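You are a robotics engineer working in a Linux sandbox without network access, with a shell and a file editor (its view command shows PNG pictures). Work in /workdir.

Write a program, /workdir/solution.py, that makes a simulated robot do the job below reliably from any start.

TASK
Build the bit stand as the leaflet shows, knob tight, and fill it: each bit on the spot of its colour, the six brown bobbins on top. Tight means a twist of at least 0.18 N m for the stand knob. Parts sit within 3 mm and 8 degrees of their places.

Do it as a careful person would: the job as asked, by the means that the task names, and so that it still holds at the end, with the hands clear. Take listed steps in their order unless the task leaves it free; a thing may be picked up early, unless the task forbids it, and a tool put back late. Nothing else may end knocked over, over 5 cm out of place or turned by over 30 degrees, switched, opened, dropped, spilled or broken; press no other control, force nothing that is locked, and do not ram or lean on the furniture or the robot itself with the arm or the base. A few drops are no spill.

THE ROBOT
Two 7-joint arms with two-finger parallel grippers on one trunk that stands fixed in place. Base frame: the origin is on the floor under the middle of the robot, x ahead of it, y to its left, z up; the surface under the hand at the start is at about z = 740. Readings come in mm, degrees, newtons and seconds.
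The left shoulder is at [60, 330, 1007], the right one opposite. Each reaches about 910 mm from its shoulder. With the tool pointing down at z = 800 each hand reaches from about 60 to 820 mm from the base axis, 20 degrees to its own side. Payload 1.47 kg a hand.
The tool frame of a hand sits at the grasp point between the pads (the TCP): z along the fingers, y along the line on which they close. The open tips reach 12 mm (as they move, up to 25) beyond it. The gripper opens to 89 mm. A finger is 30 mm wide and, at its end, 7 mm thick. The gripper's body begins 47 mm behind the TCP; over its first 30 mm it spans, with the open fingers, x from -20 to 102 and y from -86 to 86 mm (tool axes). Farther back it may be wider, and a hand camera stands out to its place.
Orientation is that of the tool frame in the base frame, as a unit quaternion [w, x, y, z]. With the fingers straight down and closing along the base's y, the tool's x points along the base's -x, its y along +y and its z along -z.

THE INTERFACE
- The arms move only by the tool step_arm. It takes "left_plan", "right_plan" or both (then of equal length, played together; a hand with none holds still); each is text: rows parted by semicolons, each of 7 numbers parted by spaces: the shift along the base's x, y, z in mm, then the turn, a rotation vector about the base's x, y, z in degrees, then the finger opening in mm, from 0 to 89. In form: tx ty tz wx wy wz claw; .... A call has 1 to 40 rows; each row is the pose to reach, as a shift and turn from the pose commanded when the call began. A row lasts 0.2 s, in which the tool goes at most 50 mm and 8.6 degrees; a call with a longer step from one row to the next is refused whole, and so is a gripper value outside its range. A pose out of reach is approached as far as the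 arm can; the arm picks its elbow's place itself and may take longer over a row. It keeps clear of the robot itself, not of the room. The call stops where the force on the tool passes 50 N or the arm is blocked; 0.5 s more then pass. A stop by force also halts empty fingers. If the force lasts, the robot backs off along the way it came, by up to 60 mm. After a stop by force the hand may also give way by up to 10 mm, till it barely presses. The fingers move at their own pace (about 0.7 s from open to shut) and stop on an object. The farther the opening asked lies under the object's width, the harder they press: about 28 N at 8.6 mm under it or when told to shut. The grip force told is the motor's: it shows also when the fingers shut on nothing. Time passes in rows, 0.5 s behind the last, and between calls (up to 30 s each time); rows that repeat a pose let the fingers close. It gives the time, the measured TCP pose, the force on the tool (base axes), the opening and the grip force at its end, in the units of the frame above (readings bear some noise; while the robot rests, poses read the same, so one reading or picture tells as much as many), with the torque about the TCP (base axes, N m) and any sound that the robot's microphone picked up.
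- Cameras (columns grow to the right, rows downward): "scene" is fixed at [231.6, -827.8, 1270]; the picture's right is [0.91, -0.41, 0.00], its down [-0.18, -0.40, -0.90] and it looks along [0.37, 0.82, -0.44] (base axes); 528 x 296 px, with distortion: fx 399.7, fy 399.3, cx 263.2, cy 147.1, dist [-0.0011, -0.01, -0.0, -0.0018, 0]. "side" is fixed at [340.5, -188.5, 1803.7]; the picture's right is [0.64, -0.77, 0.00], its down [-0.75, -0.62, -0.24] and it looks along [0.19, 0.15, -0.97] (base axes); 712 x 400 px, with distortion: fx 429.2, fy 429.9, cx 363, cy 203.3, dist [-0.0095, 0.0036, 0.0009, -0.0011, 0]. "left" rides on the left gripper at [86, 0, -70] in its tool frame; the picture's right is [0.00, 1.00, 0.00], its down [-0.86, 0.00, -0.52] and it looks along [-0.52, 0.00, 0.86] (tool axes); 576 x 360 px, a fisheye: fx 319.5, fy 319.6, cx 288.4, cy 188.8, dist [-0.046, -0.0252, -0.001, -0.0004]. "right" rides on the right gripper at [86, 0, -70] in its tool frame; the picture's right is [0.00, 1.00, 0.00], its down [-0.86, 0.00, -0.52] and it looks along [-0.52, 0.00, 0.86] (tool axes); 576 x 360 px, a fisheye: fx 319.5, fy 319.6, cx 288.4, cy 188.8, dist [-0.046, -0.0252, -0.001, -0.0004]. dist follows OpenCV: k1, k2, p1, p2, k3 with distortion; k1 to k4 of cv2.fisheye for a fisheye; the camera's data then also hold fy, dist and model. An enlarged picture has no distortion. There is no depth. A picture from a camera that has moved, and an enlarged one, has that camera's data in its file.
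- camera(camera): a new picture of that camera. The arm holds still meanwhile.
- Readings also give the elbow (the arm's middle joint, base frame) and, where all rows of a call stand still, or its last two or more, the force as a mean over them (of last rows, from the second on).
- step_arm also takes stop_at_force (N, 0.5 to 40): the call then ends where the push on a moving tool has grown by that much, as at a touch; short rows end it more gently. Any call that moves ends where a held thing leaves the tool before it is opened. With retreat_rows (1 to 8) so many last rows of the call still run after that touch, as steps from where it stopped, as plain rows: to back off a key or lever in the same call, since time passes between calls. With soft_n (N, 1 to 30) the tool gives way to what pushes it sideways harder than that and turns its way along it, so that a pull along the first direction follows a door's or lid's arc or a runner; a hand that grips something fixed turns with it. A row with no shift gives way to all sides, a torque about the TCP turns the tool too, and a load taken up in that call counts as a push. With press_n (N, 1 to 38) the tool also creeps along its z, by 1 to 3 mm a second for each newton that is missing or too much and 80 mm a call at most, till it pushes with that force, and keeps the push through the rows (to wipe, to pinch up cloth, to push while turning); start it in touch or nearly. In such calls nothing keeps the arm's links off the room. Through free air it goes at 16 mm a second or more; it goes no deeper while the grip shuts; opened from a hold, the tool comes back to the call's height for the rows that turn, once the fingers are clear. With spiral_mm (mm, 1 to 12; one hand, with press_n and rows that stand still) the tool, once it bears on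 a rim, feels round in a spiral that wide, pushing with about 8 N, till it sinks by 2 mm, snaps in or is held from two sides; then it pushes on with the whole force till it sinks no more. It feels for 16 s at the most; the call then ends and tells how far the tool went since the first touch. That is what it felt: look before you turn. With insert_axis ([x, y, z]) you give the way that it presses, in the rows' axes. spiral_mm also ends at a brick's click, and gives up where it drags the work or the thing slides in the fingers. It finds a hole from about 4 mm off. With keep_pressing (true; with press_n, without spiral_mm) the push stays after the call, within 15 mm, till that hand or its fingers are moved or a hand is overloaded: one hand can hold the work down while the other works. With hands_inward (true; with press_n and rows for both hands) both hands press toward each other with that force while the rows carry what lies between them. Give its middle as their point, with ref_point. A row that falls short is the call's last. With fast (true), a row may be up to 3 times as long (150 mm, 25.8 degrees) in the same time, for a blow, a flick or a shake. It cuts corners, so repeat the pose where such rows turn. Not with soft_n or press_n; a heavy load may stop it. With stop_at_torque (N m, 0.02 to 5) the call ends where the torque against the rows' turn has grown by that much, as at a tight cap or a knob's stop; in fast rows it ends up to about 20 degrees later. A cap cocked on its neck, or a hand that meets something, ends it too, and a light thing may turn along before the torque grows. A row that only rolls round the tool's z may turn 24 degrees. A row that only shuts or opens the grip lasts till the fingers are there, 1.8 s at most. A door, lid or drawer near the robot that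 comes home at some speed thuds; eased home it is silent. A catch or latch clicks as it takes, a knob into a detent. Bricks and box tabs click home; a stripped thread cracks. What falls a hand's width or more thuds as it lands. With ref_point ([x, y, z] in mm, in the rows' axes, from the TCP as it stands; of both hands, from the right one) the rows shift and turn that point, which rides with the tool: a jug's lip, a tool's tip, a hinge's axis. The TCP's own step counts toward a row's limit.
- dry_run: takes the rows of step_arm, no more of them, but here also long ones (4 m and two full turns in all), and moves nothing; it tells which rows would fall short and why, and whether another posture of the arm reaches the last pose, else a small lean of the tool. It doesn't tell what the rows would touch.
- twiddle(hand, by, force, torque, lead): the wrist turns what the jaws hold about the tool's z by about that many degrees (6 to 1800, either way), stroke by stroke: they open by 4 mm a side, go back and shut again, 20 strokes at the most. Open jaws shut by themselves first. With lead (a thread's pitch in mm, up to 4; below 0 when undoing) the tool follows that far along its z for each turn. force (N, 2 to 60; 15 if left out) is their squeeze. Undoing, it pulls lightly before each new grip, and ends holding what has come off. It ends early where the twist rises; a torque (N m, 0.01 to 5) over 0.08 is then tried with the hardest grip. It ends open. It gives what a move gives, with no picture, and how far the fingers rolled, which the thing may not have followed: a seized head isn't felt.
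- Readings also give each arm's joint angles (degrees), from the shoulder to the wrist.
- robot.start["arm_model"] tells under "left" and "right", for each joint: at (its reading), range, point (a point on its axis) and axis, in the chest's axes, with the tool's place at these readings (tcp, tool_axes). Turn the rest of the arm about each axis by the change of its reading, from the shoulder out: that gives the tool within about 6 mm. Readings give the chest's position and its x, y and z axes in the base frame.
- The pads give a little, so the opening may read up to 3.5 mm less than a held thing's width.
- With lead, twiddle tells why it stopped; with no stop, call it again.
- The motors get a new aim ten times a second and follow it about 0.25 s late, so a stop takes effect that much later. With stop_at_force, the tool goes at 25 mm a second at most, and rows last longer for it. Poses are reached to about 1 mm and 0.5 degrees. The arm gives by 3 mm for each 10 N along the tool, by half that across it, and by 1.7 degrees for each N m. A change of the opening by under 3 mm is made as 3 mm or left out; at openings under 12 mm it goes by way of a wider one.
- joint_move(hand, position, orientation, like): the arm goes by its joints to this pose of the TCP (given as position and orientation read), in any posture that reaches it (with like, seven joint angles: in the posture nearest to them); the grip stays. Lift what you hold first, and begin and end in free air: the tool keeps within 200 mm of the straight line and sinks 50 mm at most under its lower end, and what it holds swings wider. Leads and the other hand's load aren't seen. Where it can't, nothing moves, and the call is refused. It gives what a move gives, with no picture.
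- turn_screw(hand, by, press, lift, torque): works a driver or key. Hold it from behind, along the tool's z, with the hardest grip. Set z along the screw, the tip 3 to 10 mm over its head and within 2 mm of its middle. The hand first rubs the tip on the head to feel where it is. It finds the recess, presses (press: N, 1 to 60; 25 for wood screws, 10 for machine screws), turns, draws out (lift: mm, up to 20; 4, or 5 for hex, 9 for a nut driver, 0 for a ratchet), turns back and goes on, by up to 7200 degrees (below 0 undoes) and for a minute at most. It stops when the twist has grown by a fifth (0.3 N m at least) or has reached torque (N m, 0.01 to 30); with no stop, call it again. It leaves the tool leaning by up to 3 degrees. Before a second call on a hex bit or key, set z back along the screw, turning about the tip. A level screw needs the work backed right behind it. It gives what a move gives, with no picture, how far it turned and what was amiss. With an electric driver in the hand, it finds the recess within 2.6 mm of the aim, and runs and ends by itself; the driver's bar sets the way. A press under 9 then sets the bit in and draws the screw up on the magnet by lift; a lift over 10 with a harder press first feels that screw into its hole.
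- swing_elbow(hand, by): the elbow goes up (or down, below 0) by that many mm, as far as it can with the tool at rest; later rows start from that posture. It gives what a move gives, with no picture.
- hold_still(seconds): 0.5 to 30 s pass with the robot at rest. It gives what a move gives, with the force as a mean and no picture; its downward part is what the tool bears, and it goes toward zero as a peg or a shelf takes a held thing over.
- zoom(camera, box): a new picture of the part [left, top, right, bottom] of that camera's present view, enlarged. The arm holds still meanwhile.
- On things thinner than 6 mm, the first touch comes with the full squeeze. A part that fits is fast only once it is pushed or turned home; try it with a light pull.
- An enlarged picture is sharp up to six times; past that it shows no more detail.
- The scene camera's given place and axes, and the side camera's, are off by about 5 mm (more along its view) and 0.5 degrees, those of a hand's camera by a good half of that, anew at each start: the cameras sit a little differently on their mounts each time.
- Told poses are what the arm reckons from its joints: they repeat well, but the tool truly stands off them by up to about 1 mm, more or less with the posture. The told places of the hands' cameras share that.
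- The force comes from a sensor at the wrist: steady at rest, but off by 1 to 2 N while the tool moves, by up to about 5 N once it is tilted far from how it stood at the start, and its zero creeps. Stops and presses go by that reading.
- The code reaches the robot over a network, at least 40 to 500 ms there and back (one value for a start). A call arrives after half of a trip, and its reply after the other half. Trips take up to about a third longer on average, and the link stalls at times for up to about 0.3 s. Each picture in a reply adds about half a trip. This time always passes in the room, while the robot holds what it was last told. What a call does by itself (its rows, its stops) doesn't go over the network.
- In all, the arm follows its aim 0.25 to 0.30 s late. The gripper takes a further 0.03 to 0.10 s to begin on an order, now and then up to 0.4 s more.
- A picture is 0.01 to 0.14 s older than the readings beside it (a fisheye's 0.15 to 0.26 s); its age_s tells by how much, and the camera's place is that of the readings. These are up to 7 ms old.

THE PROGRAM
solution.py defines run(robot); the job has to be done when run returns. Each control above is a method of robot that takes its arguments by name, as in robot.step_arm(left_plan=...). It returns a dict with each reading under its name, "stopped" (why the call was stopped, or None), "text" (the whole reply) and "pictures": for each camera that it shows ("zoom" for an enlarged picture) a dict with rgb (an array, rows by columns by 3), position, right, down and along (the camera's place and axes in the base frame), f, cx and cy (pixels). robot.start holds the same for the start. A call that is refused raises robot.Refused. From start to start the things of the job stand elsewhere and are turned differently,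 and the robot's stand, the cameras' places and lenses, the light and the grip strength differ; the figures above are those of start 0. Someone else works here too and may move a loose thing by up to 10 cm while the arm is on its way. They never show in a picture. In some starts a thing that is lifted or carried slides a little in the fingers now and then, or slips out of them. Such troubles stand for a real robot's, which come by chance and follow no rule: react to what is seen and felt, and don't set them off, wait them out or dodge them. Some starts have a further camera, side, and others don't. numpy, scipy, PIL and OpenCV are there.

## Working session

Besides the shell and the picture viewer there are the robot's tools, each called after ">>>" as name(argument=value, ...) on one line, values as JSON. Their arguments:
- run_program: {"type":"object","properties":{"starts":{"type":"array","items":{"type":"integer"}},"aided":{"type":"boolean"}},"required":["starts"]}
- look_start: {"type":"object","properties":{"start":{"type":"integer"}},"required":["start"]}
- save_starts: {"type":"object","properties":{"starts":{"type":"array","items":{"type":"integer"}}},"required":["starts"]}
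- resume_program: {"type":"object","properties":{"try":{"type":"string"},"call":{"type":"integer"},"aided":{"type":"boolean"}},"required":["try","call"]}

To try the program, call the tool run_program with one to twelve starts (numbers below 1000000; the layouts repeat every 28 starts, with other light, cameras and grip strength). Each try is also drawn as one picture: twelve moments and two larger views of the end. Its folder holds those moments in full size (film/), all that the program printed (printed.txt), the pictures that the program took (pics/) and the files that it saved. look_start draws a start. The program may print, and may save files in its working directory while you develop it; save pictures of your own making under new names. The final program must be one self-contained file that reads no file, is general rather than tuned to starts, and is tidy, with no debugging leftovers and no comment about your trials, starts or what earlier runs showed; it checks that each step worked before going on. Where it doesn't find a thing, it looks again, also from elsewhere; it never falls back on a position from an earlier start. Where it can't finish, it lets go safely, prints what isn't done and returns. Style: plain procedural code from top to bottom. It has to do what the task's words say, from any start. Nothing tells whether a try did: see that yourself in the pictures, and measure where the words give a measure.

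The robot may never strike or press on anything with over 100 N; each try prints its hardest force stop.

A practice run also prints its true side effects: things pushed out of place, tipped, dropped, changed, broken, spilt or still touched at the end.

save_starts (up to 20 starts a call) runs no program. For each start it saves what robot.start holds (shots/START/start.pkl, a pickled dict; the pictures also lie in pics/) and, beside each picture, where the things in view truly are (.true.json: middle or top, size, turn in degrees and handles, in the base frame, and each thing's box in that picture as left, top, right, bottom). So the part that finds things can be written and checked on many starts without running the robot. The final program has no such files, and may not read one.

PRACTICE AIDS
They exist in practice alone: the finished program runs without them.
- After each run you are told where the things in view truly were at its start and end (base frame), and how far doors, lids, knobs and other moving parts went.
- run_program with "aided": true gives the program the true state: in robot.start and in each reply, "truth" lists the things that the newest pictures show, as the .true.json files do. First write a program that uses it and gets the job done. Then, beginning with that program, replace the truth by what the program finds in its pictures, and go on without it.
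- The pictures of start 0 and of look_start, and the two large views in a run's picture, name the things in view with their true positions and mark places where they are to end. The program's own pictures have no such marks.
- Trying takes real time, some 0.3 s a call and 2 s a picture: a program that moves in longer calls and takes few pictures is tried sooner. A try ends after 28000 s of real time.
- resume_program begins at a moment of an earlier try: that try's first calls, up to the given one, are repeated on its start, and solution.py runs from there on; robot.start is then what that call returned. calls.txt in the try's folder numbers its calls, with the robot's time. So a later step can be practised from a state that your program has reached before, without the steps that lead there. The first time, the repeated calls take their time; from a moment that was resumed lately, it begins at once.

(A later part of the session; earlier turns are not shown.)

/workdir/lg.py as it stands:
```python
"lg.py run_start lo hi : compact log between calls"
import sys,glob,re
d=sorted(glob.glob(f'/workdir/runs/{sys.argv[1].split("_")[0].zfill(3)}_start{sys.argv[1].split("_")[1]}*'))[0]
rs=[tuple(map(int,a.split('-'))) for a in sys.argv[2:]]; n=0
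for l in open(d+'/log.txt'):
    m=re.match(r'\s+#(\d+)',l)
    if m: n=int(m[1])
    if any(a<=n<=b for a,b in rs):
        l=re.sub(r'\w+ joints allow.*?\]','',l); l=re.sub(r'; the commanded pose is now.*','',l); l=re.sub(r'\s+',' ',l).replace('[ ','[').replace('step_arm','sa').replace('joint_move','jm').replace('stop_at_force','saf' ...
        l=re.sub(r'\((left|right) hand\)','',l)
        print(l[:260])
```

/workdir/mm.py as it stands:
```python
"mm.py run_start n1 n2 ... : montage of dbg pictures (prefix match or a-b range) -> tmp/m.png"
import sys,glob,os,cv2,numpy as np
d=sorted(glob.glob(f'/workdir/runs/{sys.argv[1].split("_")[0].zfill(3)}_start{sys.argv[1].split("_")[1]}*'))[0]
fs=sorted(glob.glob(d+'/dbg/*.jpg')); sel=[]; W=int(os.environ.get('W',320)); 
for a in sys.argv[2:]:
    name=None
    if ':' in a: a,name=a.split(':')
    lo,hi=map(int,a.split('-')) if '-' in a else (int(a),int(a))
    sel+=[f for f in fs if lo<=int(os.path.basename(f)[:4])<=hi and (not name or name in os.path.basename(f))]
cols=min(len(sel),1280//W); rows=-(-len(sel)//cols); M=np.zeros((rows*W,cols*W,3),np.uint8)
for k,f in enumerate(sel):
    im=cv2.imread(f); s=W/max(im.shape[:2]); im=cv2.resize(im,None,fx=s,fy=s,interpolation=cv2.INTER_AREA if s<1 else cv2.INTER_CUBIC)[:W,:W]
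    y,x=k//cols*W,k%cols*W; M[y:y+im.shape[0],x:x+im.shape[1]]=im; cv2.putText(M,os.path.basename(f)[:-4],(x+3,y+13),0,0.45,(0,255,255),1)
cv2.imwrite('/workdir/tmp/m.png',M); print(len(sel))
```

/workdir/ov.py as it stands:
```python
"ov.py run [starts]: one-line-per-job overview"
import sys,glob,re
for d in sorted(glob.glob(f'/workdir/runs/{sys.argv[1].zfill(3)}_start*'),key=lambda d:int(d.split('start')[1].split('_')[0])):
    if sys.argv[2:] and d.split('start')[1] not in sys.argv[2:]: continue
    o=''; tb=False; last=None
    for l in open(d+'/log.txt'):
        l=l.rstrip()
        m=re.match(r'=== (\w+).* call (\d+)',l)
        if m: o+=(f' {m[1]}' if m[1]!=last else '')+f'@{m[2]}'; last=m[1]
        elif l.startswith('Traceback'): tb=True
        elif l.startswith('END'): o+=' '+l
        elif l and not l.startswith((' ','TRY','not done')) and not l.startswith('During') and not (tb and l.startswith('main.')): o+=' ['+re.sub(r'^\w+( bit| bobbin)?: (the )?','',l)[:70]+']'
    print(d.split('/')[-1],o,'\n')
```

>>> run_program(starts=[28,29,30,31,32,33,34,35,36,37,38,39])

```text
start 28: the program ran to its end; ended at 1452 s after 761 calls; force stops 0; side effects: none; picture: runs/022_start28/film.png
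truly, at the start (base frame, mm): bit stand base middle [615.0, -40.0, 809.0], turned -90.0 degrees; barrel stone middle [554.0, 76.0, 757.0], turned 167.0 degrees; bullet stone middle [590.0, 103.0, 759.0], turned -130.0 degrees; ball stone middle [751.0, 193.0, 754.0], turned -73.0 degrees; cup stone middle [734.0, -34.0, 755.0], turned -76.0 degrees; saucer stone middle [683.0, 159.0, 760.0], turned -172.0 degrees; felt cone middle [725.0, 283.0, 756.0], turned 85.0 degrees; rubber point middle [758.0, 103.0, 755.0], turned -151.0 degrees; bristle wheel middle [624.0, 259.0, 763.0], turned -147.0 degrees; flap wheel middle [578.0, 304.0, 758.0], turned 150.0 degrees; buffing wheel middle [720.0, 142.0, 760.0], turned 78.0 degrees; turned spacer middle [534.0, -290.0, 764.0], turned -26.0 degrees; upper tier middle [493.0, -209.0, 778.0], turned 89.0 degrees; sanding bobbin middle [621.0, 104.0, 759.0], turned 147.0 degrees; sanding bobbin middle [589.0, -175.0, 755.0], turned 33.0 degrees; sanding bobbin middle [686.0, -279.0, 755.0], turned 21.0 degrees
truly, at the end (base frame, mm): bit stand base middle [615.0, -41.0, 809.0], turned -90.0 degrees; barrel stone middle [549.0, -41.0, 791.0], turned 78.0 degrees; bullet stone middle [561.0, -79.0, 794.0], turned 31.0 degrees; ball stone middle [594.0, -103.0, 792.0], turned 62.0 degrees; cup stone middle [635.0, -103.0, 791.0], turned 123.0 degrees; saucer stone middle [668.0, -79.0, 790.0], turned 129.0 degrees; felt cone middle [681.0, -41.0, 794.0], turned -35.0 degrees; rubber point middle [633.0, 5.0, 776.0], turned 56.0 degrees; bristle wheel middle [635.0, 22.0, 790.0], turned -60.0 degrees; flap wheel middle [594.0, 23.0, 791.0], turned -78.0 degrees; buffing wheel middle [561.0, -2.0, 790.0], turned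 -30.0 degrees; turned spacer middle [534.0, -290.0, 764.0], turned -26.0 degrees; upper tier middle [493.0, -209.0, 778.0], turned 89.0 degrees; sanding bobbin middle [619.0, 104.0, 759.0], turned 149.0 degrees; sanding bobbin middle [587.0, -176.0, 755.0], turned 33.0 degrees; sanding bobbin middle [684.0, -280.0, 755.0], turned 21.0 degrees

start 29: the program ran to its end; ended at 3425 s after 1396 calls; force stops 0; side effects: none; picture: runs/022_start29/film.png
truly, at the start (base frame, mm): bit stand base middle [576.0, -32.0, 809.0], turned -176.0 degrees; barrel stone middle [729.0, 25.0, 757.0], turned 14.0 degrees; bullet stone middle [693.0, -121.0, 755.0], turned 172.0 degrees; ball stone middle [584.0, 283.0, 757.0], turned 34.0 degrees; cup stone middle [722.0, 99.0, 754.0], turned 34.0 degrees; saucer stone middle [687.0, 177.0, 760.0], turned -98.0 degrees; felt cone middle [656.0, 284.0, 756.0], turned 3.0 degrees; rubber point middle [572.0, 140.0, 776.0], turned -89.0 degrees; bristle wheel middle [691.0, 222.0, 759.0], turned 107.0 degrees; flap wheel middle [694.0, 259.0, 758.0], turned -15.0 degrees; buffing wheel middle [736.0, -136.0, 760.0], turned 59.0 degrees; turned spacer middle [493.0, -306.0, 764.0], turned 130.0 degrees; upper tier middle [473.0, -208.0, 778.0], turned 164.0 degrees; sanding bobbin middle [581.0, -253.0, 755.0], turned 177.0 degrees; sanding bobbin middle [608.0, -217.0, 755.0], turned -55.0 degrees; sanding bobbin middle [725.0, -398.0, 755.0], turned -103.0 degrees
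truly, at the end (base frame, mm): bit stand base middle [580.0, -47.0, 809.0], turned -180.0 degrees; barrel stone middle [579.0, 20.0, 792.0], turned -42.0 degrees; bullet stone middle [541.0, 7.0, 794.0], turned -82.0 degrees; ball stone middle [518.0, -27.0, 792.0], turned -158.0 degrees; cup stone middle [517.0, -68.0, 791.0], turned 84.0 degrees; saucer stone middle [542.0, -101.0, 791.0], turned 87.0 degrees; felt cone middle [581.0, -112.0, 794.0], turned 88.0 degrees; rubber point middle [620.0, -101.0, 794.0], turned 92.0 degrees; bristle wheel middle [643.0, -67.0, 790.0], turned 128.0 degrees; flap wheel middle [643.0, -26.0, 791.0], turned -87.0 degrees; buffing wheel middle [619.0, 7.0, 790.0], turned 118.0 degrees; turned spacer middle [580.0, -46.0, 785.0], turned 62.0 degrees; upper tier middle [581.0, -46.0, 829.0], turned 71.0 degrees; sanding bobbin middle [606.0, -24.0, 833.0], turned -60.0 degrees; sanding bobbin middle [555.0, -68.0, 833.0], turned 109.0 degrees; sanding bobbin middle [587.0, -79.0, 833.0], turned -152.0 degrees

start 30: the program ran to its end; ended at 2267 s after 1162 calls; force stops 0; side effects: none; picture: runs/022_start30/film.png
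truly, at the start (base frame, mm): bit stand base middle [620.0, -40.0, 809.0], turned -90.0 degrees; barrel stone middle [689.0, 116.0, 757.0], turned 14.0 degrees; bullet stone middle [745.0, -25.0, 755.0], turned 89.0 degrees; ball stone middle [616.0, 270.0, 758.0], turned -169.0 degrees; cup stone middle [592.0, 95.0, 774.0], turned -90.0 degrees; saucer stone middle [744.0, 98.0, 760.0], turned -87.0 degrees; felt cone middle [750.0, 202.0, 756.0], turned -152.0 degrees; rubber point middle [557.0, 168.0, 755.0], turned -72.0 degrees; bristle wheel middle [710.0, 217.0, 759.0], turned -66.0 degrees; flap wheel middle [585.0, 305.0, 758.0], turned -174.0 degrees; buffing wheel middle [718.0, 149.0, 760.0], turned -88.0 degrees; turned spacer middle [491.0, -310.0, 764.0], turned -163.0 degrees; upper tier middle [520.0, -220.0, 778.0], turned 107.0 degrees; sanding bobbin middle [684.0, -155.0, 755.0], turned -178.0 degrees; sanding bobbin middle [731.0, -163.0, 755.0], turned 168.0 degrees; sanding bobbin middle [741.0, -323.0, 755.0], turned -6.0 degrees
truly, at the end (base frame, mm): bit stand base middle [621.0, -41.0, 809.0], turned -90.0 degrees; barrel stone middle [554.0, -41.0, 792.0], turned 175.0 degrees; bullet stone middle [567.0, -80.0, 794.0], turned 97.0 degrees; ball stone middle [601.0, -104.0, 792.0], turned 67.0 degrees; cup stone middle [641.0, -104.0, 791.0], turned -18.0 degrees; saucer stone middle [674.0, -80.0, 790.0], turned 142.0 degrees; felt cone middle [686.0, -41.0, 794.0], turned -3.0 degrees; rubber point middle [674.0, -3.0, 793.0], turned -137.0 degrees; bristle wheel middle [641.0, 22.0, 791.0], turned -55.0 degrees; flap wheel middle [601.0, 21.0, 791.0], turned -34.0 degrees; buffing wheel middle [568.0, -2.0, 791.0], turned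 67.0 degrees; turned spacer middle [621.0, -41.0, 785.0], turned -119.0 degrees; upper tier middle [620.0, -41.0, 829.0], turned 88.0 degrees; sanding bobbin middle [604.0, -11.0, 833.0], turned 33.0 degrees; sanding bobbin middle [636.0, -71.0, 833.0], turned -151.0 degrees; sanding bobbin middle [586.0, -39.0, 833.0], turned 92.0 degrees

start 31: the program ran to its end; ended at 2778 s after 1335 calls; force stops 0; side effects: none; picture: runs/022_start31/film.png
truly, at the start (base frame, mm): bit stand base middle [620.0, -40.0, 809.0], turned -90.0 degrees; barrel stone middle [669.0, 170.0, 761.0], turned -49.0 degrees; bullet stone middle [747.0, 56.0, 755.0], turned -58.0 degrees; ball stone middle [604.0, 286.0, 756.0], turned 115.0 degrees; cup stone middle [771.0, 157.0, 762.0], turned 86.0 degrees; saucer stone middle [586.0, 146.0, 759.0], turned 103.0 degrees; felt cone middle [680.0, 282.0, 755.0], turned -68.0 degrees; rubber point middle [603.0, 104.0, 759.0], turned -148.0 degrees; bristle wheel middle [718.0, 328.0, 759.0], turned 83.0 degrees; flap wheel middle [639.0, 321.0, 758.0], turned 159.0 degrees; buffing wheel middle [601.0, -185.0, 756.0], turned -159.0 degrees; turned spacer middle [523.0, -277.0, 764.0], turned 116.0 degrees; upper tier middle [451.0, -114.0, 776.0], turned -68.0 degrees; sanding bobbin middle [752.0, 113.0, 755.0], turned 14.0 degrees; sanding bobbin middle [760.0, -206.0, 755.0], turned 57.0 degrees; sanding bobbin middle [675.0, -309.0, 755.0], turned -33.0 degrees
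truly, at the end (base frame, mm): bit stand base middle [620.0, -42.0, 809.0], turned -92.0 degrees; barrel stone middle [554.0, -40.0, 791.0], turned 109.0 degrees; bullet stone middle [565.0, -79.0, 794.0], turned 95.0 degrees; ball stone middle [597.0, -104.0, 792.0], turned 55.0 degrees; cup stone middle [638.0, -105.0, 791.0], turned -180.0 degrees; saucer stone middle [672.0, -83.0, 791.0], turned 121.0 degrees; felt cone middle [685.0, -44.0, 794.0], turned 61.0 degrees; rubber point middle [674.0, -5.0, 793.0], turned -108.0 degrees; bristle wheel middle [642.0, 20.0, 790.0], turned -25.0 degrees; flap wheel middle [601.0, 22.0, 791.0], turned -59.0 degrees; buffing wheel middle [567.0, -1.0, 791.0], turned -58.0 degrees; turned spacer middle [619.0, -41.0, 785.0], turned -152.0 degrees; upper tier middle [620.0, -41.0, 829.0], turned 147.0 degrees; sanding bobbin middle [600.0, -70.0, 833.0], turned 125.0 degrees; sanding bobbin middle [586.0, -40.0, 833.0], turned 88.0 degrees; sanding bobbin middle [638.0, -13.0, 833.0], turned 56.0 degrees

start 32: the program ran to its end; ended at 3018 s after 1375 calls; force stops 0; side effects: none; picture: runs/022_start32/film.png
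truly, at the start (base frame, mm): bit stand base middle [620.0, -40.0, 809.0], turned -90.0 degrees; barrel stone middle [627.0, 165.0, 761.0], turned -143.0 degrees; bullet stone middle [554.0, 136.0, 755.0], turned 177.0 degrees; ball stone middle [620.0, 210.0, 758.0], turned 79.0 degrees; cup stone middle [678.0, 155.0, 754.0], turned 163.0 degrees; saucer stone middle [719.0, 113.0, 760.0], turned 63.0 degrees; felt cone middle [742.0, 201.0, 756.0], turned -53.0 degrees; rubber point middle [742.0, 69.0, 755.0], turned -153.0 degrees; bristle wheel middle [654.0, 304.0, 759.0], turned -150.0 degrees; flap wheel middle [717.0, 288.0, 758.0], turned -178.0 degrees; buffing wheel middle [750.0, -30.0, 760.0], turned 25.0 degrees; turned spacer middle [520.0, -303.0, 764.0], turned -118.0 degrees; upper tier middle [523.0, -203.0, 778.0], turned -157.0 degrees; sanding bobbin middle [762.0, -189.0, 755.0], turned -124.0 degrees; sanding bobbin middle [730.0, -143.0, 755.0], turned 92.0 degrees; sanding bobbin middle [766.0, -355.0, 755.0], turned 4.0 degrees
truly, at the end (base frame, mm): bit stand base middle [617.0, -41.0, 809.0], turned -93.0 degrees; barrel stone middle [551.0, -37.0, 791.0], turned 69.0 degrees; bullet stone middle [561.0, -78.0, 794.0], turned -56.0 degrees; ball stone middle [594.0, -103.0, 792.0], turned 80.0 degrees; cup stone middle [634.0, -104.0, 791.0], turned 74.0 degrees; saucer stone middle [668.0, -82.0, 791.0], turned 140.0 degrees; felt cone middle [683.0, -44.0, 794.0], turned -100.0 degrees; rubber point middle [671.0, -5.0, 794.0], turned -40.0 degrees; bristle wheel middle [640.0, 21.0, 791.0], turned -59.0 degrees; flap wheel middle [599.0, 23.0, 791.0], turned -65.0 degrees; buffing wheel middle [566.0, 1.0, 790.0], turned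 -37.0 degrees; turned spacer middle [617.0, -41.0, 785.0], turned 157.0 degrees; upper tier middle [617.0, -40.0, 829.0], turned -163.0 degrees; sanding bobbin middle [627.0, -73.0, 833.0], turned -158.0 degrees; sanding bobbin middle [593.0, -65.0, 833.0], turned 125.0 degrees; sanding bobbin middle [584.0, -33.0, 833.0], turned -85.0 degrees

start 33: the program ran to its end; ended at 3610 s after 2013 calls; force stops 0; side effects: none; picture: runs/022_start33/film.png
truly, at the start (base frame, mm): bit stand base middle [620.0, 10.0, 809.0], turned -90.0 degrees; barrel stone middle [753.0, 204.0, 757.0], turned -83.0 degrees; bullet stone middle [698.0, 207.0, 755.0], turned -89.0 degrees; ball stone middle [662.0, 348.0, 754.0], turned 44.0 degrees; cup stone middle [549.0, 175.0, 754.0], turned 173.0 degrees; saucer stone middle [748.0, 50.0, 760.0], turned 165.0 degrees; felt cone middle [613.0, 363.0, 756.0], turned -97.0 degrees; rubber point middle [561.0, 213.0, 755.0], turned 14.0 degrees; bristle wheel middle [696.0, 315.0, 759.0], turned 103.0 degrees; flap wheel middle [739.0, 271.0, 758.0], turned -1.0 degrees; buffing wheel middle [609.0, 128.0, 760.0], turned 20.0 degrees; turned spacer middle [433.0, -258.0, 754.0], turned 86.0 degrees; upper tier middle [555.0, -160.0, 778.0], turned -90.0 degrees; sanding bobbin middle [766.0, -63.0, 755.0], turned 154.0 degrees; sanding bobbin middle [746.0, -212.0, 755.0], turned 68.0 degrees; sanding bobbin middle [647.0, -234.0, 759.0], turned -160.0 degrees
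truly, at the end (base frame, mm): bit stand base middle [621.0, 9.0, 809.0], turned -90.0 degrees; barrel stone middle [556.0, 9.0, 791.0], turned 33.0 degrees; bullet stone middle [568.0, -30.0, 794.0], turned 33.0 degrees; ball stone middle [601.0, -54.0, 792.0], turned 33.0 degrees; cup stone middle [641.0, -53.0, 791.0], turned -3.0 degrees; saucer stone middle [674.0, -29.0, 791.0], turned 131.0 degrees; felt cone middle [686.0, 9.0, 794.0], turned -60.0 degrees; rubber point middle [675.0, 47.0, 793.0], turned -161.0 degrees; bristle wheel middle [642.0, 71.0, 791.0], turned -28.0 degrees; flap wheel middle [601.0, 73.0, 791.0], turned -44.0 degrees; buffing wheel middle [568.0, 48.0, 790.0], turned -31.0 degrees; turned spacer middle [621.0, 9.0, 785.0], turned -91.0 degrees; upper tier middle [621.0, 9.0, 829.0], turned -90.0 degrees; sanding bobbin middle [655.0, 10.0, 833.0], turned -160.0 degrees; sanding bobbin middle [638.0, 39.0, 833.0], turned -14.0 degrees; sanding bobbin middle [604.0, 39.0, 833.0], turned 34.0 degrees

start 34: the program ran to its end; ended at 2467 s after 1106 calls; force stops 0; side effects: none; picture: runs/022_start34/film.png
truly, at the start (base frame, mm): bit stand base middle [620.0, -40.0, 809.0], turned -90.0 degrees; barrel stone middle [746.0, 166.0, 757.0], turned -58.0 degrees; bullet stone middle [556.0, 129.0, 755.0], turned 162.0 degrees; ball stone middle [684.0, 185.0, 754.0], turned 174.0 degrees; cup stone middle [739.0, 38.0, 754.0], turned 43.0 degrees; saucer stone middle [721.0, 92.0, 760.0], turned 13.0 degrees; felt cone middle [642.0, 188.0, 760.0], turned 144.0 degrees; rubber point middle [758.0, -63.0, 755.0], turned 1.0 degrees; bristle wheel middle [606.0, 329.0, 759.0], turned -116.0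 degrees; flap wheel middle [646.0, 325.0, 758.0], turned -113.0 degrees; buffing wheel middle [669.0, 99.0, 760.0], turned 83.0 degrees; turned spacer middle [560.0, -310.0, 764.0], turned -90.0 degrees; upper tier middle [470.0, -223.0, 778.0], turned 170.0 degrees; sanding bobbin middle [625.0, -236.0, 755.0], turned -2.0 degrees; sanding bobbin middle [734.0, 1.0, 755.0], turned -53.0 degrees; sanding bobbin middle [761.0, -291.0, 755.0], turned -98.0 degrees
truly, at the end (base frame, mm): bit stand base middle [618.0, -42.0, 809.0], turned -92.0 degrees; barrel stone middle [553.0, -39.0, 791.0], turned 103.0 degrees; bullet stone middle [564.0, -78.0, 794.0], turned 68.0 degrees; ball stone middle [596.0, -103.0, 792.0], turned 59.0 degrees; cup stone middle [636.0, -105.0, 791.0], turned 114.0 degrees; saucer stone middle [670.0, -82.0, 790.0], turned 141.0 degrees; felt cone middle [683.0, -45.0, 794.0], turned 2.0 degrees; rubber point middle [673.0, -5.0, 793.0], turned -150.0 degrees; bristle wheel middle [641.0, 20.0, 790.0], turned -59.0 degrees; flap wheel middle [600.0, 22.0, 791.0], turned -58.0 degrees; buffing wheel middle [566.0, -1.0, 790.0], turned -25.0 degrees; turned spacer middle [618.0, -41.0, 785.0], turned -51.0 degrees; upper tier middle [618.0, -42.0, 829.0], turned 147.0 degrees; sanding bobbin middle [600.0, -70.0, 833.0], turned 108.0 degrees; sanding bobbin middle [603.0, -12.0, 833.0], turned 53.0 degrees; sanding bobbin middle [636.0, -13.0, 833.0], turned 29.0 degrees

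start 35: the program ran to its end; ended at 2875 s after 1394 calls; force stops 0; side effects: none; picture: runs/022_start35/film.png
truly, at the start (base frame, mm): bit stand base middle [620.0, -40.0, 809.0], turned -90.0 degrees; barrel stone middle [643.0, 56.0, 757.0], turned 86.0 degrees; bullet stone middle [685.0, 94.0, 755.0], turned -10.0 degrees; ball stone middle [728.0, 318.0, 754.0], turned -40.0 degrees; cup stone middle [573.0, -168.0, 754.0], turned 157.0 degrees; saucer stone middle [557.0, 134.0, 760.0], turned 24.0 degrees; felt cone middle [728.0, 265.0, 756.0], turned -152.0 degrees; rubber point middle [642.0, -151.0, 755.0], turned -89.0 degrees; bristle wheel middle [581.0, 311.0, 759.0], turned 75.0 degrees; flap wheel middle [678.0, 217.0, 758.0], turned 66.0 degrees; buffing wheel middle [738.0, 66.0, 760.0], turned 20.0 degrees; turned spacer middle [503.0, -315.0, 764.0], turned -54.0 degrees; upper tier middle [453.0, -218.0, 776.0], turned 119.0 degrees; sanding bobbin middle [761.0, -168.0, 755.0], turned -135.0 degrees; sanding bobbin middle [731.0, -89.0, 755.0], turned 109.0 degrees; sanding bobbin middle [778.0, -333.0, 761.0], turned -98.0 degrees
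truly, at the end (base frame, mm): bit stand base middle [617.0, -38.0, 809.0], turned -88.0 degrees; barrel stone middle [551.0, -41.0, 791.0], turned -101.0 degrees; bullet stone middle [566.0, -79.0, 794.0], turned 100.0 degrees; ball stone middle [599.0, -102.0, 792.0], turned 99.0 degrees; cup stone middle [640.0, -100.0, 791.0], turned 123.0 degrees; saucer stone middle [672.0, -75.0, 790.0], turned 156.0 degrees; felt cone middle [683.0, -36.0, 794.0], turned -32.0 degrees; rubber point middle [669.0, 3.0, 793.0], turned -169.0 degrees; bristle wheel middle [635.0, 26.0, 791.0], turned -22.0 degrees; flap wheel middle [594.0, 24.0, 791.0], turned -32.0 degrees; buffing wheel middle [563.0, -2.0, 791.0], turned 63.0 degrees; turned spacer middle [618.0, -38.0, 785.0], turned 176.0 degrees; upper tier middle [618.0, -38.0, 829.0], turned 94.0 degrees; sanding bobbin middle [633.0, -8.0, 833.0], turned -49.0 degrees; sanding bobbin middle [602.0, -69.0, 833.0], turned 101.0 degrees; sanding bobbin middle [584.0, -40.0, 833.0], turned -60.0 degrees

start 36: the program ran to its end; ended at 2612 s after 1281 calls; force stops 0; side effects: none; picture: runs/022_start36/film.png
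truly, at the start (base frame, mm): bit stand base middle [620.0, -40.0, 809.0], turned -90.0 degrees; barrel stone middle [759.0, 107.0, 757.0], turned 142.0 degrees; bullet stone middle [555.0, 109.0, 755.0], turned 45.0 degrees; ball stone middle [713.0, 207.0, 754.0], turned -132.0 degrees; cup stone middle [741.0, -138.0, 754.0], turned 154.0 degrees; saucer stone middle [688.0, 127.0, 760.0], turned 21.0 degrees; felt cone middle [728.0, 248.0, 756.0], turned -21.0 degrees; rubber point middle [591.0, 166.0, 759.0], turned -29.0 degrees; bristle wheel middle [620.0, 233.0, 763.0], turned -180.0 degrees; flap wheel middle [669.0, 315.0, 758.0], turned 85.0 degrees; buffing wheel middle [698.0, 86.0, 760.0], turned 156.0 degrees; turned spacer middle [506.0, -312.0, 764.0], turned -65.0 degrees; upper tier middle [555.0, -210.0, 778.0], turned -90.0 degrees; sanding bobbin middle [614.0, 72.0, 755.0], turned 47.0 degrees; sanding bobbin middle [737.0, -94.0, 755.0], turned 164.0 degrees; sanding bobbin middle [781.0, -297.0, 761.0], turned 113.0 degrees
truly, at the end (base frame, mm): bit stand base middle [620.0, -41.0, 809.0], turned -92.0 degrees; barrel stone middle [553.0, -41.0, 792.0], turned 67.0 degrees; bullet stone middle [565.0, -79.0, 794.0], turned 61.0 degrees; ball stone middle [598.0, -104.0, 792.0], turned 91.0 degrees; cup stone middle [638.0, -105.0, 791.0], turned 116.0 degrees; saucer stone middle [672.0, -82.0, 790.0], turned 141.0 degrees; felt cone middle [685.0, -43.0, 794.0], turned -4.0 degrees; rubber point middle [674.0, -4.0, 793.0], turned -139.0 degrees; bristle wheel middle [641.0, 20.0, 791.0], turned -53.0 degrees; flap wheel middle [601.0, 22.0, 791.0], turned -28.0 degrees; buffing wheel middle [567.0, -1.0, 790.0], turned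 -45.0 degrees; turned spacer middle [619.0, -41.0, 785.0], turned 58.0 degrees; upper tier middle [619.0, -41.0, 829.0], turned -91.0 degrees; sanding bobbin middle [636.0, -71.0, 833.0], turned 151.0 degrees; sanding bobbin middle [653.0, -42.0, 833.0], turned -159.0 degrees; sanding bobbin middle [637.0, -13.0, 833.0], turned 54.0 degrees

start 37: the program ran to its end; ended at 2448 s after 1133 calls; force stops 0; side effects: none; picture: runs/022_start37/film.png
truly, at the start (base frame, mm): bit stand base middle [574.0, 10.0, 809.0], turned 7.0 degrees; barrel stone middle [682.0, 234.0, 757.0], turned 121.0 degrees; bullet stone middle [592.0, 231.0, 777.0], turned -90.0 degrees; ball stone middle [740.0, 282.0, 754.0], turned 19.0 degrees; cup stone middle [686.0, 188.0, 754.0], turned 172.0 degrees; saucer stone middle [622.0, 153.0, 764.0], turned 150.0 degrees; felt cone middle [646.0, 384.0, 756.0], turned -36.0 degrees; rubber point middle [765.0, 218.0, 755.0], turned -97.0 degrees; bristle wheel middle [734.0, 240.0, 759.0], turned -95.0 degrees; flap wheel middle [683.0, 359.0, 758.0], turned -126.0 degrees; buffing wheel middle [725.0, 156.0, 760.0], turned -58.0 degrees; turned spacer middle [539.0, -262.0, 764.0], turned -42.0 degrees; upper tier middle [555.0, -160.0, 778.0], turned -90.0 degrees; sanding bobbin middle [764.0, -169.0, 755.0], turned 28.0 degrees; sanding bobbin middle [757.0, -111.0, 755.0], turned 178.0 degrees; sanding bobbin middle [692.0, -308.0, 755.0], turned -75.0 degrees
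truly, at the end (base frame, mm): bit stand base middle [574.0, 10.0, 809.0], turned 7.0 degrees; barrel stone middle [581.0, -56.0, 792.0], turned -147.0 degrees; bullet stone middle [619.0, -39.0, 794.0], turned -140.0 degrees; ball stone middle [639.0, -3.0, 792.0], turned -152.0 degrees; cup stone middle [634.0, 37.0, 791.0], turned -33.0 degrees; saucer stone middle [606.0, 67.0, 790.0], turned -63.0 degrees; felt cone middle [567.0, 75.0, 794.0], turned 50.0 degrees; rubber point middle [530.0, 58.0, 793.0], turned -61.0 degrees; bristle wheel middle [510.0, 22.0, 790.0], turned 65.0 degrees; flap wheel middle [514.0, -18.0, 791.0], turned 74.0 degrees; buffing wheel middle [543.0, -48.0, 791.0], turned 88.0 degrees; turned spacer middle [574.0, 10.0, 785.0], turned 72.0 degrees; upper tier middle [574.0, 9.0, 829.0], turned 74.0 degrees; sanding bobbin middle [582.0, -24.0, 833.0], turned -122.0 degrees; sanding bobbin middle [599.0, 33.0, 833.0], turned -60.0 degrees; sanding bobbin middle [606.0, 1.0, 833.0], turned -121.0 degrees

start 38: the program ran to its end; ended at 2352 s after 1080 calls; force stops 0; side effects: none; picture: runs/022_start38/film.png
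truly, at the start (base frame, mm): bit stand base middle [620.0, -40.0, 809.0], turned -90.0 degrees; barrel stone middle [590.0, 167.0, 761.0], turned 69.0 degrees; bullet stone middle [742.0, 142.0, 755.0], turned -149.0 degrees; ball stone middle [704.0, 260.0, 754.0], turned -3.0 degrees; cup stone middle [768.0, 19.0, 753.0], turned -95.0 degrees; saucer stone middle [685.0, 145.0, 760.0], turned -83.0 degrees; felt cone middle [690.0, 212.0, 756.0], turned 127.0 degrees; rubber point middle [685.0, -154.0, 755.0], turned -50.0 degrees; bristle wheel middle [583.0, 232.0, 763.0], turned 143.0 degrees; flap wheel middle [735.0, 296.0, 758.0], turned 179.0 degrees; buffing wheel middle [663.0, 112.0, 760.0], turned 86.0 degrees; turned spacer middle [560.0, -310.0, 764.0], turned -90.0 degrees; upper tier middle [487.0, -214.0, 778.0], turned 152.0 degrees; sanding bobbin middle [696.0, -195.0, 759.0], turned 5.0 degrees; sanding bobbin middle [581.0, -237.0, 755.0], turned 80.0 degrees; sanding bobbin middle [703.0, -400.0, 755.0], turned 146.0 degrees
truly, at the end (base frame, mm): bit stand base middle [621.0, -42.0, 809.0], turned -90.0 degrees; barrel stone middle [554.0, -42.0, 792.0], turned 62.0 degrees; bullet stone middle [567.0, -81.0, 794.0], turned 56.0 degrees; ball stone middle [601.0, -105.0, 792.0], turned 69.0 degrees; cup stone middle [641.0, -104.0, 791.0], turned 126.0 degrees; saucer stone middle [675.0, -81.0, 790.0], turned 97.0 degrees; felt cone middle [687.0, -42.0, 794.0], turned -37.0 degrees; rubber point middle [675.0, -3.0, 793.0], turned -157.0 degrees; bristle wheel middle [642.0, 22.0, 791.0], turned -52.0 degrees; flap wheel middle [601.0, 21.0, 791.0], turned -62.0 degrees; buffing wheel middle [568.0, -3.0, 790.0], turned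 -30.0 degrees; turned spacer middle [621.0, -41.0, 785.0], turned -64.0 degrees; upper tier middle [621.0, -41.0, 829.0], turned 150.0 degrees; sanding bobbin middle [587.0, -41.0, 833.0], turned 90.0 degrees; sanding bobbin middle [604.0, -12.0, 833.0], turned 63.0 degrees; sanding bobbin middle [638.0, -12.0, 833.0], turned 31.0 degrees

start 39: the program ran to its end; ended at 2548 s after 1452 calls; force stops 0; side effects: none; picture: runs/022_start39/film.png
truly, at the start (base frame, mm): bit stand base middle [620.0, 10.0, 809.0], turned -90.0 degrees; barrel stone middle [721.0, 180.0, 757.0], turned 141.0 degrees; bullet stone middle [693.0, 138.0, 755.0], turned -16.0 degrees; ball stone middle [744.0, 323.0, 754.0], turned 141.0 degrees; cup stone middle [606.0, 180.0, 758.0], turned -33.0 degrees; saucer stone middle [552.0, 216.0, 756.0], turned 64.0 degrees; felt cone middle [628.0, 285.0, 760.0], turned -10.0 degrees; rubber point middle [602.0, 230.0, 759.0], turned 147.0 degrees; bristle wheel middle [717.0, 370.0, 759.0], turned -151.0 degrees; flap wheel middle [614.0, 357.0, 758.0], turned -80.0 degrees; buffing wheel middle [748.0, 127.0, 760.0], turned -167.0 degrees; turned spacer middle [513.0, -238.0, 764.0], turned -64.0 degrees; upper tier middle [555.0, -160.0, 778.0], turned -90.0 degrees; sanding bobbin middle [739.0, -151.0, 755.0], turned -17.0 degrees; sanding bobbin middle [634.0, -88.0, 755.0], turned 125.0 degrees; sanding bobbin middle [749.0, -261.0, 755.0], turned 128.0 degrees
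truly, at the end (base frame, mm): bit stand base middle [619.0, 11.0, 809.0], turned -89.0 degrees; barrel stone middle [553.0, 10.0, 791.0], turned 76.0 degrees; bullet stone middle [566.0, -28.0, 794.0], turned 102.0 degrees; ball stone middle [599.0, -52.0, 792.0], turned 93.0 degrees; cup stone middle [640.0, -52.0, 791.0], turned 104.0 degrees; saucer stone middle [673.0, -28.0, 790.0], turned 173.0 degrees; felt cone middle [684.0, 11.0, 794.0], turned 6.0 degrees; rubber point middle [673.0, 50.0, 794.0], turned -143.0 degrees; bristle wheel middle [573.0, 430.0, 760.0], turned 96.0 degrees; flap wheel middle [598.0, 73.0, 791.0], turned -65.0 degrees; buffing wheel middle [565.0, 49.0, 790.0], turned -63.0 degrees; turned spacer middle [513.0, -238.0, 764.0], turned -64.0 degrees; upper tier middle [555.0, -160.0, 778.0], turned -90.0 degrees; sanding bobbin middle [739.0, -151.0, 755.0], turned -17.0 degrees; sanding bobbin middle [634.0, -88.0, 755.0], turned 125.0 degrees; sanding bobbin middle [749.0, -261.0, 755.0], turned 128.0 degrees
```

```bash
cd /workdir; python ov.py 22; grep -l BUG runs/022_*/log.txt; grep -c "not done" runs/022_*/log.txt
```

```text
022_start28  grey@67 green@105@136 blue@179 orange@218 pink@258 purple@303@328 red@366@390 yellow@430 black@468 [TEST DROP] [black part is not in the fingers]@500@538 [part slipped out of the fingers]@556 [black part is hemmed in] red@563 white@603@627 black@665 [black part is hemmed in]@672 [black part is hemmed in]@678 [black part is hemmed in]@684 [black part is hemmed in]@690 [black part is hemmed in]@696 [black part is hemmed in]@702 [black part is hemmed in]@708 [black part is hemmed in]@714 [black part is hemmed in]@720 [black part is hemmed in]@726 [black part is hemmed in]@732 [black part is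 hemmed in]@738 [black part is hemmed in]@744 [black part is hemmed in] review@750 END calls 758 real 2151 cpu 178 

022_start29  grey@67 green@103@131 blue@171 [left arm was stopped on its way]@191 orange@237 pink@280@317 purple@357@381 red@421 [left arm was stopped on its way]@446@512 yellow@550@574 black@613 white@651 [left arm was stopped on its way]@678@704 [part slipped out of the fingers]@726 [left arm was stopped on its way]@768 spacer@823 tier@862 [part slipped out of the fingers]@891 [tier is not right in its place]@955 knob@961 brown@1023@1067@1091 [brown part is not to be seen in the fingers] [the part slipped out of the fingers]@1113@1154@1194 [right arm was stopped on its way]@1214@1265@1302@1333 review@1386 END calls 1394 real 5274 cpu 164 

022_start30  grey@67 green@105 blue@146 orange@184@209 pink@249@273 purple@312 red@353 [red part is not where it was]@366@402 yellow@442 [TEST DROP] [yellow part is not in the fingers]@475@512 black@552 white@593 spacer@634 tier@673 knob@710 brown@773@813@837@879@903@942@972@1019@1043@1082@1106 review@1147 END calls 1155 real 4079 cpu 112 

022_start31  grey@67@91 green@159@183 blue@228@252 orange@291@318 pink@356 purple@395 red@435@459 yellow@498@522 black@559@609 white@649 [TEST DROP] [white part is not in the fingers]@680 [hand met something beside the white part]@715 [white part is not to be seen in the fingers]@739 [socket is not where it was] [socket is not where it was] [white bit is not right in its place]@820 spacer@826 tier@862 knob@902 brown@965@988@1026@1066@1090@1127@1151@1189@1213@1252@1276 review@1316 END calls 1324 real 4598 cpu 134 

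022_start32  grey@67@91 green@130 blue@168@194 orange@234 pink@274 purple@313@338 red@377@401 yellow@439@463 black@503 white@541 [white bit is not right in its place]@617@691 spacer@734 tier@771 knob@810 brown@873@912@937@977@1001@1040 [brown part is not where it was]@1053@1077@1114@1138 [TEST DROP] [brown part is not in the fingers]@1171@1215@1256@1281 review@1363 END calls 1371 real 5059 cpu 134 

022_start33  grey@67 green@111 blue@151@175 orange@214 pink@253 purple@292@317 red@356 yellow@397@422 black@462 white@499@523 spacer@570 tier@610 knob@649 [knob is not right in its place]@714 brown@720@746@784@808@846 [TEST DROP] [brown part is not in the fingers]@877@916@955@996@1020@1058 [no loose brown part is in sight]@1113 [no loose brown part is in sight]@1218 [no loose brown part is in sight]@1281 [no loose brown part is in sight]@1330 [no loose brown part is in sight]@1391 [no loose brown part is in sight]@1440 [no loose brown part is in sight]@1489 [no loose brown part is in sight]@1538 [no loose brown part is in sight]@1587 [no loose brown part is in sight]@1674 [no loose brown part is in sight]@1743 [no loose brown part is in sight]@1792 [no loose brown part is in sight]@1841 [no loose brown part is in sight]@1910 [no loose brown part is in sight]@1959 [no loose brown part is in sight] [dev.Cut: too many setbacks] END calls 2008 real 5804 cpu 237 

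022_start34  grey@67@90 green@132@156 blue@196 [blue part has turned in the fingers] orange@246 pink@284 purple@321@345 red@382@406 yellow@446@470 black@508 white@550@574 [white bit is not right in its place]@627 spacer@633 tier@669 knob@710 brown@774@812@852@876@914@938@976@1019@1032@1056 review@1095 END calls 1103 real 4381 cpu 108 

022_start35  grey@67@91 green@132@156 blue@197 orange@235@259 pink@300@313@338 purple@376@400 red@440@464 yellow@503@527 black@568 [black part is not to be seen in the fingers]@592 white@632@656 [socket is not where it was] [socket is not where it was] [white bit cannot be fitted as it is held]@778 [white bit does not go into its socket]@887 spacer@933 tier@970 knob@1008 brown@1072@1111@1135@1175@1199@1238@1262@1304@1341 review@1380 END calls 1388 real 4863 cpu 130 

022_start36  grey@67@90 green@130@154 blue@197 orange@234@259 pink@299@323 purple@361 red@399@423@447 yellow@487 black@524@548 white@590 spacer@633 tier@672 knob@709 brown@772@795@835@873@901@942@966 [brown part cannot be put down as it is held] [setting it down as it is: the part slipped out of the fingers]@1004@1036 [right arm was stopped on its way]@1057@1094@1134@1160@1203@1227 review@1270 END calls 1278 real 4642 cpu 120 

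022_start37  grey@67 green@102 blue@139@163 orange@202 pink@242@266 purple@305@329 red@367@391 yellow@430 black@467 white@504 spacer@543 tier@582 knob@619@644@669 brown@734@759@798@822@864@889@929@953@996@1020@1059@1083 review@1123 END calls 1131 real 4245 cpu 110 

022_start38  grey@67 green@106 blue@146 orange@186 pink@225@249 purple@298@322 red@360@384 yellow@423 black@462@486 white@526@550 spacer@588 tier@626 knob@667 brown@731@772@796@833@870@894@934@958@1000@1025 review@1065 END calls 1073 real 4145 cpu 99 

022_start39  grey@67 green@105 [no loose green part is in sight]@167 blue@243@267 orange@308@344 pink@382@406 purple@446 red@482 yellow@521 [left arm was stopped on its way]@541 [hand met something beside the yellow part]@571 [no hand can reach the place of the yellow bit] black@577@600 white@642@666 [white bit is not right in its place]@751 yellow@890 [no hand can reach the place of the yellow bit]@922 [hand met something beside the yellow part]@957 [hand met something beside the yellow part]@980 [hand met something beside the yellow part]@1003 [hand met something beside the yellow part]@1025 [hand met something beside the yellow part]@1080 [hand met something beside the yellow part]@1129 [hand met something beside the yellow part]@1184 [hand met something beside the yellow part]@1244 [hand met something beside the yellow part]@1299 [hand met something beside the yellow part]@1354 [hand met something beside the yellow part]@1409 [hand met something beside the yellow part] [dev.Cut: too many setbacks] END calls 1450 real 3608 cpu 231 

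runs/022_start28/log.txt:10
runs/022_start29/log.txt:0
runs/022_start30/log.txt:0
runs/022_start31/log.txt:0
runs/022_start32/log.txt:0
runs/022_start33/log.txt:0
runs/022_start34/log.txt:0
runs/022_start35/log.txt:0
runs/022_start36/log.txt:0
runs/022_start37/log.txt:0
runs/022_start38/log.txt:0
runs/022_start39/log.txt:0
```

>>> save_starts(starts=[28,29,30,31,32,33,34,35,36,37,38,39])

```text
shots/28: start.pkl, pics/000_scene.true.json, pics/000_right.true.json, pics/000_left.true.json, pics/000_side.true.json
shots/29: start.pkl, pics/000_scene.true.json, pics/000_right.true.json, pics/000_left.true.json, pics/000_side.true.json
shots/30: start.pkl, pics/000_scene.true.json, pics/000_right.true.json, pics/000_left.true.json, pics/000_side.true.json
shots/31: start.pkl, pics/000_scene.true.json, pics/000_right.true.json, pics/000_left.true.json, pics/000_side.true.json
shots/32: start.pkl, pics/000_scene.true.json, pics/000_right.true.json, pics/000_left.true.json, pics/000_side.true.json
shots/33: start.pkl, pics/000_scene.true.json, pics/000_right.true.json, pics/000_left.true.json, pics/000_side.true.json
shots/34: start.pkl, pics/000_scene.true.json, pics/000_right.true.json, pics/000_left.true.json, pics/000_side.true.json
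shots/35: start.pkl, pics/000_scene.true.json, pics/000_right.true.json, pics/000_left.true.json, pics/000_side.true.json
shots/36: start.pkl, pics/000_scene.true.json, pics/000_right.true.json, pics/000_left.true.json, pics/000_side.true.json
shots/37: start.pkl, pics/000_scene.true.json, pics/000_right.true.json, pics/000_left.true.json, pics/000_side.true.json
shots/38: start.pkl, pics/000_scene.true.json, pics/000_right.true.json, pics/000_left.true.json, pics/000_side.true.json
shots/39: start.pkl, pics/000_scene.true.json, pics/000_right.true.json, pics/000_left.true.json, pics/000_side.true.json
```

```bash
cd /workdir; grep -h "joint_move.*STOP" runs/022_*/log.txt | cut -c1-420; echo; python lg.py 22_39 521-577
```

```text
   #191 joint_move l  t451 p[440.9  85.1 974.7] w0.0 g22.7 F[-1.3 -0.3  0.6] M0.01 J[ 32  -6   1 124  -2  58  19] STOP stopped (left hand): the held thing left the tool; the commanded pose is now the measured one heard: thud
   #441 joint_move l  t1061 p[569.2 119.  995. ] w0.0 g20.3 F[-1.2 -0.7  1.2] M-0.01 J[ 24  17  -1  90  -1  76 -20] STOP stopped (left hand): the held thing left the tool; the commanded pose is now the measured one heard: thud
   #678 joint_move l  t1627 p[565.5 -83.7 973.1] w0.0 g22.2 F[-0.2 -1.1  0.4] M0.0 J[ 48  48  -1  47 -23  92 -72] STOP stopped (left hand): the held thing left the tool; the commanded pose is now the measured one heard: thud, thud
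   #763 joint_move l  t1841 p[412.5 -55.7 978.1] w0.0 g22.8 F[ 0.1  0.4 -0.1] M-0.01 J[ 40   8   5 106   6  64 -41] STOP stopped (left hand): the held thing left the tool; the commanded pose is now the measured one heard: thud, thud
   #1214 joint_move r  t3022 p[ 594.3 -193.3  984.4] w0.0 g22.2 F[-0.8  2.5  1.5] M-0.17 J[  10   -3    1  131   78   25 -100] STOP stopped (right hand): the held thing left the tool; the commanded pose is now the measured one heard: thud
   #1057 joint_move r  t2192 p[ 579.2 -139.1  982.3] w0.0 g19.7 F[0.6 0.6 0.8] M-0.13 J[ 36  16   0 102 -45  72  31] STOP stopped (right hand): the held thing left the tool; the commanded pose is now the measured one heard: thud
   #541 joint_move l  t1010 p[711.9 315.5 968.4] w0.0 g22.9 F[-0.1  0.   0.1] M0.0 J[ -4  27   3  84   8  57 -26] STOP stopped (left hand): the held thing left the tool; the commanded pose is now the measured one heard: thud

 #521 sa l6 t970 p[614.8 88. 975.2] w25.2 g0.0 F[-0.5 -0.2 0.4] M0.01 J[12 41 3 58 23 95 59] 
=== yellow bit call 521 t970 real 1402 cpu 84 
 #522 sa l3 t972 p[614.8 88. 975.1] w88.9 g0.1 F[-0.5 -0.4 0.4] M0.0 J[12 41 3 58 23 95 59] 
 #523 jm l t974 p[662.6 324.9 980.1] w88.9 g0.0 F[0.3 0. -0.1] M0.02 J[6 7 -4 120 -36 22 32] 
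 #526 jm l t978 p[656.5 418.7 981. ] w88.9 g0.2 F[0.1 0.2 -0.1] M-0.02 J[-15 7 5 120 36 22 -32] 
 stock 1.4s yellow83@710,385,761/0.0 
 plan_fitting 0.5s <kind=yellow p=[709.53 385.3 761.28] R=[-0.48 0.88 0. ] score=0.83> [[left], None] 
 plan_shifting 0.6s [left, <kind=yellow p=[-6. 0. 18.5] R=[0.97 0. 0.26] lean=-105 station=0>, [706.81 384.96 780.53], z[-0.01 0.29 -0.96]] 
 #529 sa l3 t984 p[656.5 418.6 980.9] w26.6 g0.0 F[0.2 0.1 -0.1] M-0.02 J[-15 7 5 120 36 22 -32] 
 #530 jm l t987 p[706.6 384.9 975.1] w26.6 g0.1 F[-0.2 -0.5 -0.3] M-0.01 J[4 38 -5 63 -14 80 122] 
 #531 sa l6 {'saf': 5} t995 p[706.7 385.2 812.5] w26.6 g0.2 F[-0.1 -0.7 0. ] M0.0 J[4 45 -6 78 -15 58 128] 
 fit hover_over n[533] d[-0.68 0.81 0. ] t[-2.56 -1.4 0.51] s0.60 
 fit hover_over n[533] d[0. -0. 0.] t[-0.03 -0.02 0.02] s0.59 
 #534 sa l1 t997 p[705.5 386.5 812.2] w26.6 g0.0 F[-0.2 -0.5 0. ] M-0.01 J[3 44 -5 80 -13 56 127] 
 #535 sa l12 {'saf': 3} t1000 p[705.3 386.5 780.8] w26.6 g0.0 F[-0.5 -0.5 -0.1] M-0.02 J[3 47 -6 81 -13 53 128] 
 #536 sa l3 t1002 p[705.2 386.5 780.8] w20.9 g28.0 F[-0.5 -0.4 0.1] M-0.02 J[3 47 -6 81 -13 53 128] 
 #537 sa l2 t1003 p[705.5 386.2 830.8] w20.9 g28.0 F[0. -0.4 -0.4] M0.01 J[2 43 -4 79 -14 58 127] 
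 fit check_grip n[539] d[0.33 -0.47 0.37] t[-1.33 -0.76 -0.35] s0.53 
 fit check_grip n[539] d[2.59 -2.64 -4.09] t[0.73 0.39 -0.27] s0.66 
 grip <kind=yellow p=[-10.68 0.42 22.13] R=[0.97 0. 0.25] lean=-105 station=0 hand=left> 
 #540 sa l6 t1006 p[705.7 386.2 975.2] w20.9 g27.7 F[-0.4 -0.5 0.1] M-0.01 J[3 37 -4 66 -12 78 122] 
 #541 jm l t1010 p[711.9 315.5 968.4] w0.0 g22.9 F[-0.1 0. 0.1] M0.0 J[-4 27 3 84 8 57 -26] STOP stopped : the held thing left the tool 
yellow bit: the left arm was stopped on its way 
=== yellow bit call 541 t1010 real 1445 cpu 87 
 #542 sa l3 t1012 p[711.5 315.6 969.2] w88.9 g0.0 F[-0.3 -0.2 0.1] M0.01 J[-4 27 3 84 7 57 -26] 
 #543 jm l t1014 p[655.3 271.9 980.3] w88.9 g0.0 F[0.2 0.2 -0.1] M0.0 J[10 6 -3 121 -33 21 30] 
 #546 jm l t1018 p[657.7 357.8 980. ] w88.9 g0.0 F[0.3 0.4 0.1] M-0.03 J[-8 6 4 122 31 20 -28] 
 stock 2.1s black84@608,240,760/-0.0 yellow76@573,430,745/-1.0 white59@627,277,762/-0.1 
 #549 jm l t1023 p[529.5 364.7 981.1] w88.9 g0.2 F[0.2 0.8 0.1] M-0.02 J[-9 -18 7 145 -38 23 37] 
 #552 jm l t1027 p[509.9 466.5 980.6] w88.9 g0.1 F[0.1 0.1 -0.2] M0.0 J[-10 -18 -8 146 34 21 -33] 
 stock 2.2s yellow66@573,431,745/-1.0 
 plan_fitting 0.5s <kind=yellow p=[573.34 430.8 745.28] R=[-0. -0.01 -1. ] score=0.66> [[left], None] 
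 plan_shifting 0.5s [left, <kind=yellow p=[-13. 0. 21.] R=[-0.87 0. 0.5 ] lean=120 station=0>, [569.16 420.1 767.14], z[0.31 0.8 -0.51]] 
 #555 sa l3 t1033 p[510. 466.4 980.5] w27.7 g0.2 F[0.1 0.1 -0.2] M-0.01 J[-10 -18 -8 146 34 20 -33] 
 #556 jm l t1035 p[538.6 400.4 989. ] w27.7 g0.1 F[-0.2 -0.3 0. ] M0.01 J[0 -11 -4 131 -19 42 45] 
 #557 jm l t1038 p[568.7 420. 974.6] w27.7 g0.1 F[-0.4 -0.4 -0.9] M-0.01 J[2 4 8 126 -72 63 123] 
 #558 sa l6 {'saf': 5} t1045 p[570. 420.4 799.6] w27.7 g0.0 F[0.3 -0.6 -0.5] M0.07 J[4 27 6 125 -86 60 147] 
 fit hover_over n[560] d[-0.04 -0.52 0. ] t[1.4 -1.03 0. ] s0.50 
 fit hover_over n[560] d[0.01 0.01 0. ] t[0.17 -0.33 -0. ] s0.50 
 #561 sa l1 t1048 p[569. 418.6 798.9] w27.7 g0.0 F[0.3 -0.6 -0.7] M0.06 J[5 28 6 125 -87 62 149] 
 #562 sa l12 {'saf': 3} t1049 p[568.7 418.1 791. ] w27.7 g0.0 F[0. -0.7 -0.8] M0.03 J[5 29 6 124 -88 62 150] STOP row 5 : touch; the commanded pose now lies on the row's line, as far along as the tool got 
yellow bit: the hand met something beside the yellow part 
 #563 sa l6 t1051 p[567.8 418.4 975.1] w27.7 g0.1 F[0. -0.3 -0.9] M0.03 J[4 4 7 126 -74 64 124] 
 #564 sa l3 t1053 p[568.1 418.3 975.4] w88.9 g0.2 F[-0.1 -0.5 -0.9] M0.01 J[4 4 7 126 -74 64 125] 
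 #565 jm l t1055 p[602.6 201.3 989.1] w88.9 g0.1 F[0.1 -0.2 -0.5] M0.03 J[9 2 14 121 -54 43 78] 
 #566 jm l t1056 p[554.1 3.4 980.2] w88.9 g0.0 F[0.3 0.2 -0.4] M-0.03 J[34 5 0 123 -34 20 30] 
 #569 jm l t1060 p[599.4 85.7 981.3] w88.9 g0.1 F[-0.1 0.2 0.2] M0.0 J[16 5 6 121 41 24 -36] 
 fit find_base n[568, 571] d[-0.22 -0.71 0. ] t[0. 0. -0.07] s0.63 
 fit find_base n[568, 571] d[-0.03 -0.03 0. ] t[0. 0. 0.] s0.78 
=== yellow bit call 571 t1062 real 1507 cpu 92 
 #572 jm l t1065 p[526.1 382.7 979.9] w88.9 g0.0 F[0.2 -0.3 -0.1] M0.04 J[-12 -19 7 148 -28 18 27] 
 #575 jm l t1068 p[510.1 466. 980.6] w88.9 g0.1 F[0.2 0. 0. ] M0.01 J[-10 -18 -8 146 34 20 -33] 
 stock 1.4s yellow63@573,431,745/-1.0 
yellow bit: no hand can reach the place of the yellow bit 
=== black bit call 577 t1070 real 1522 cpu 94 
```

```bash
cd /workdir; W=420 python mm.py 22_39 544-576
```

```text
8
```

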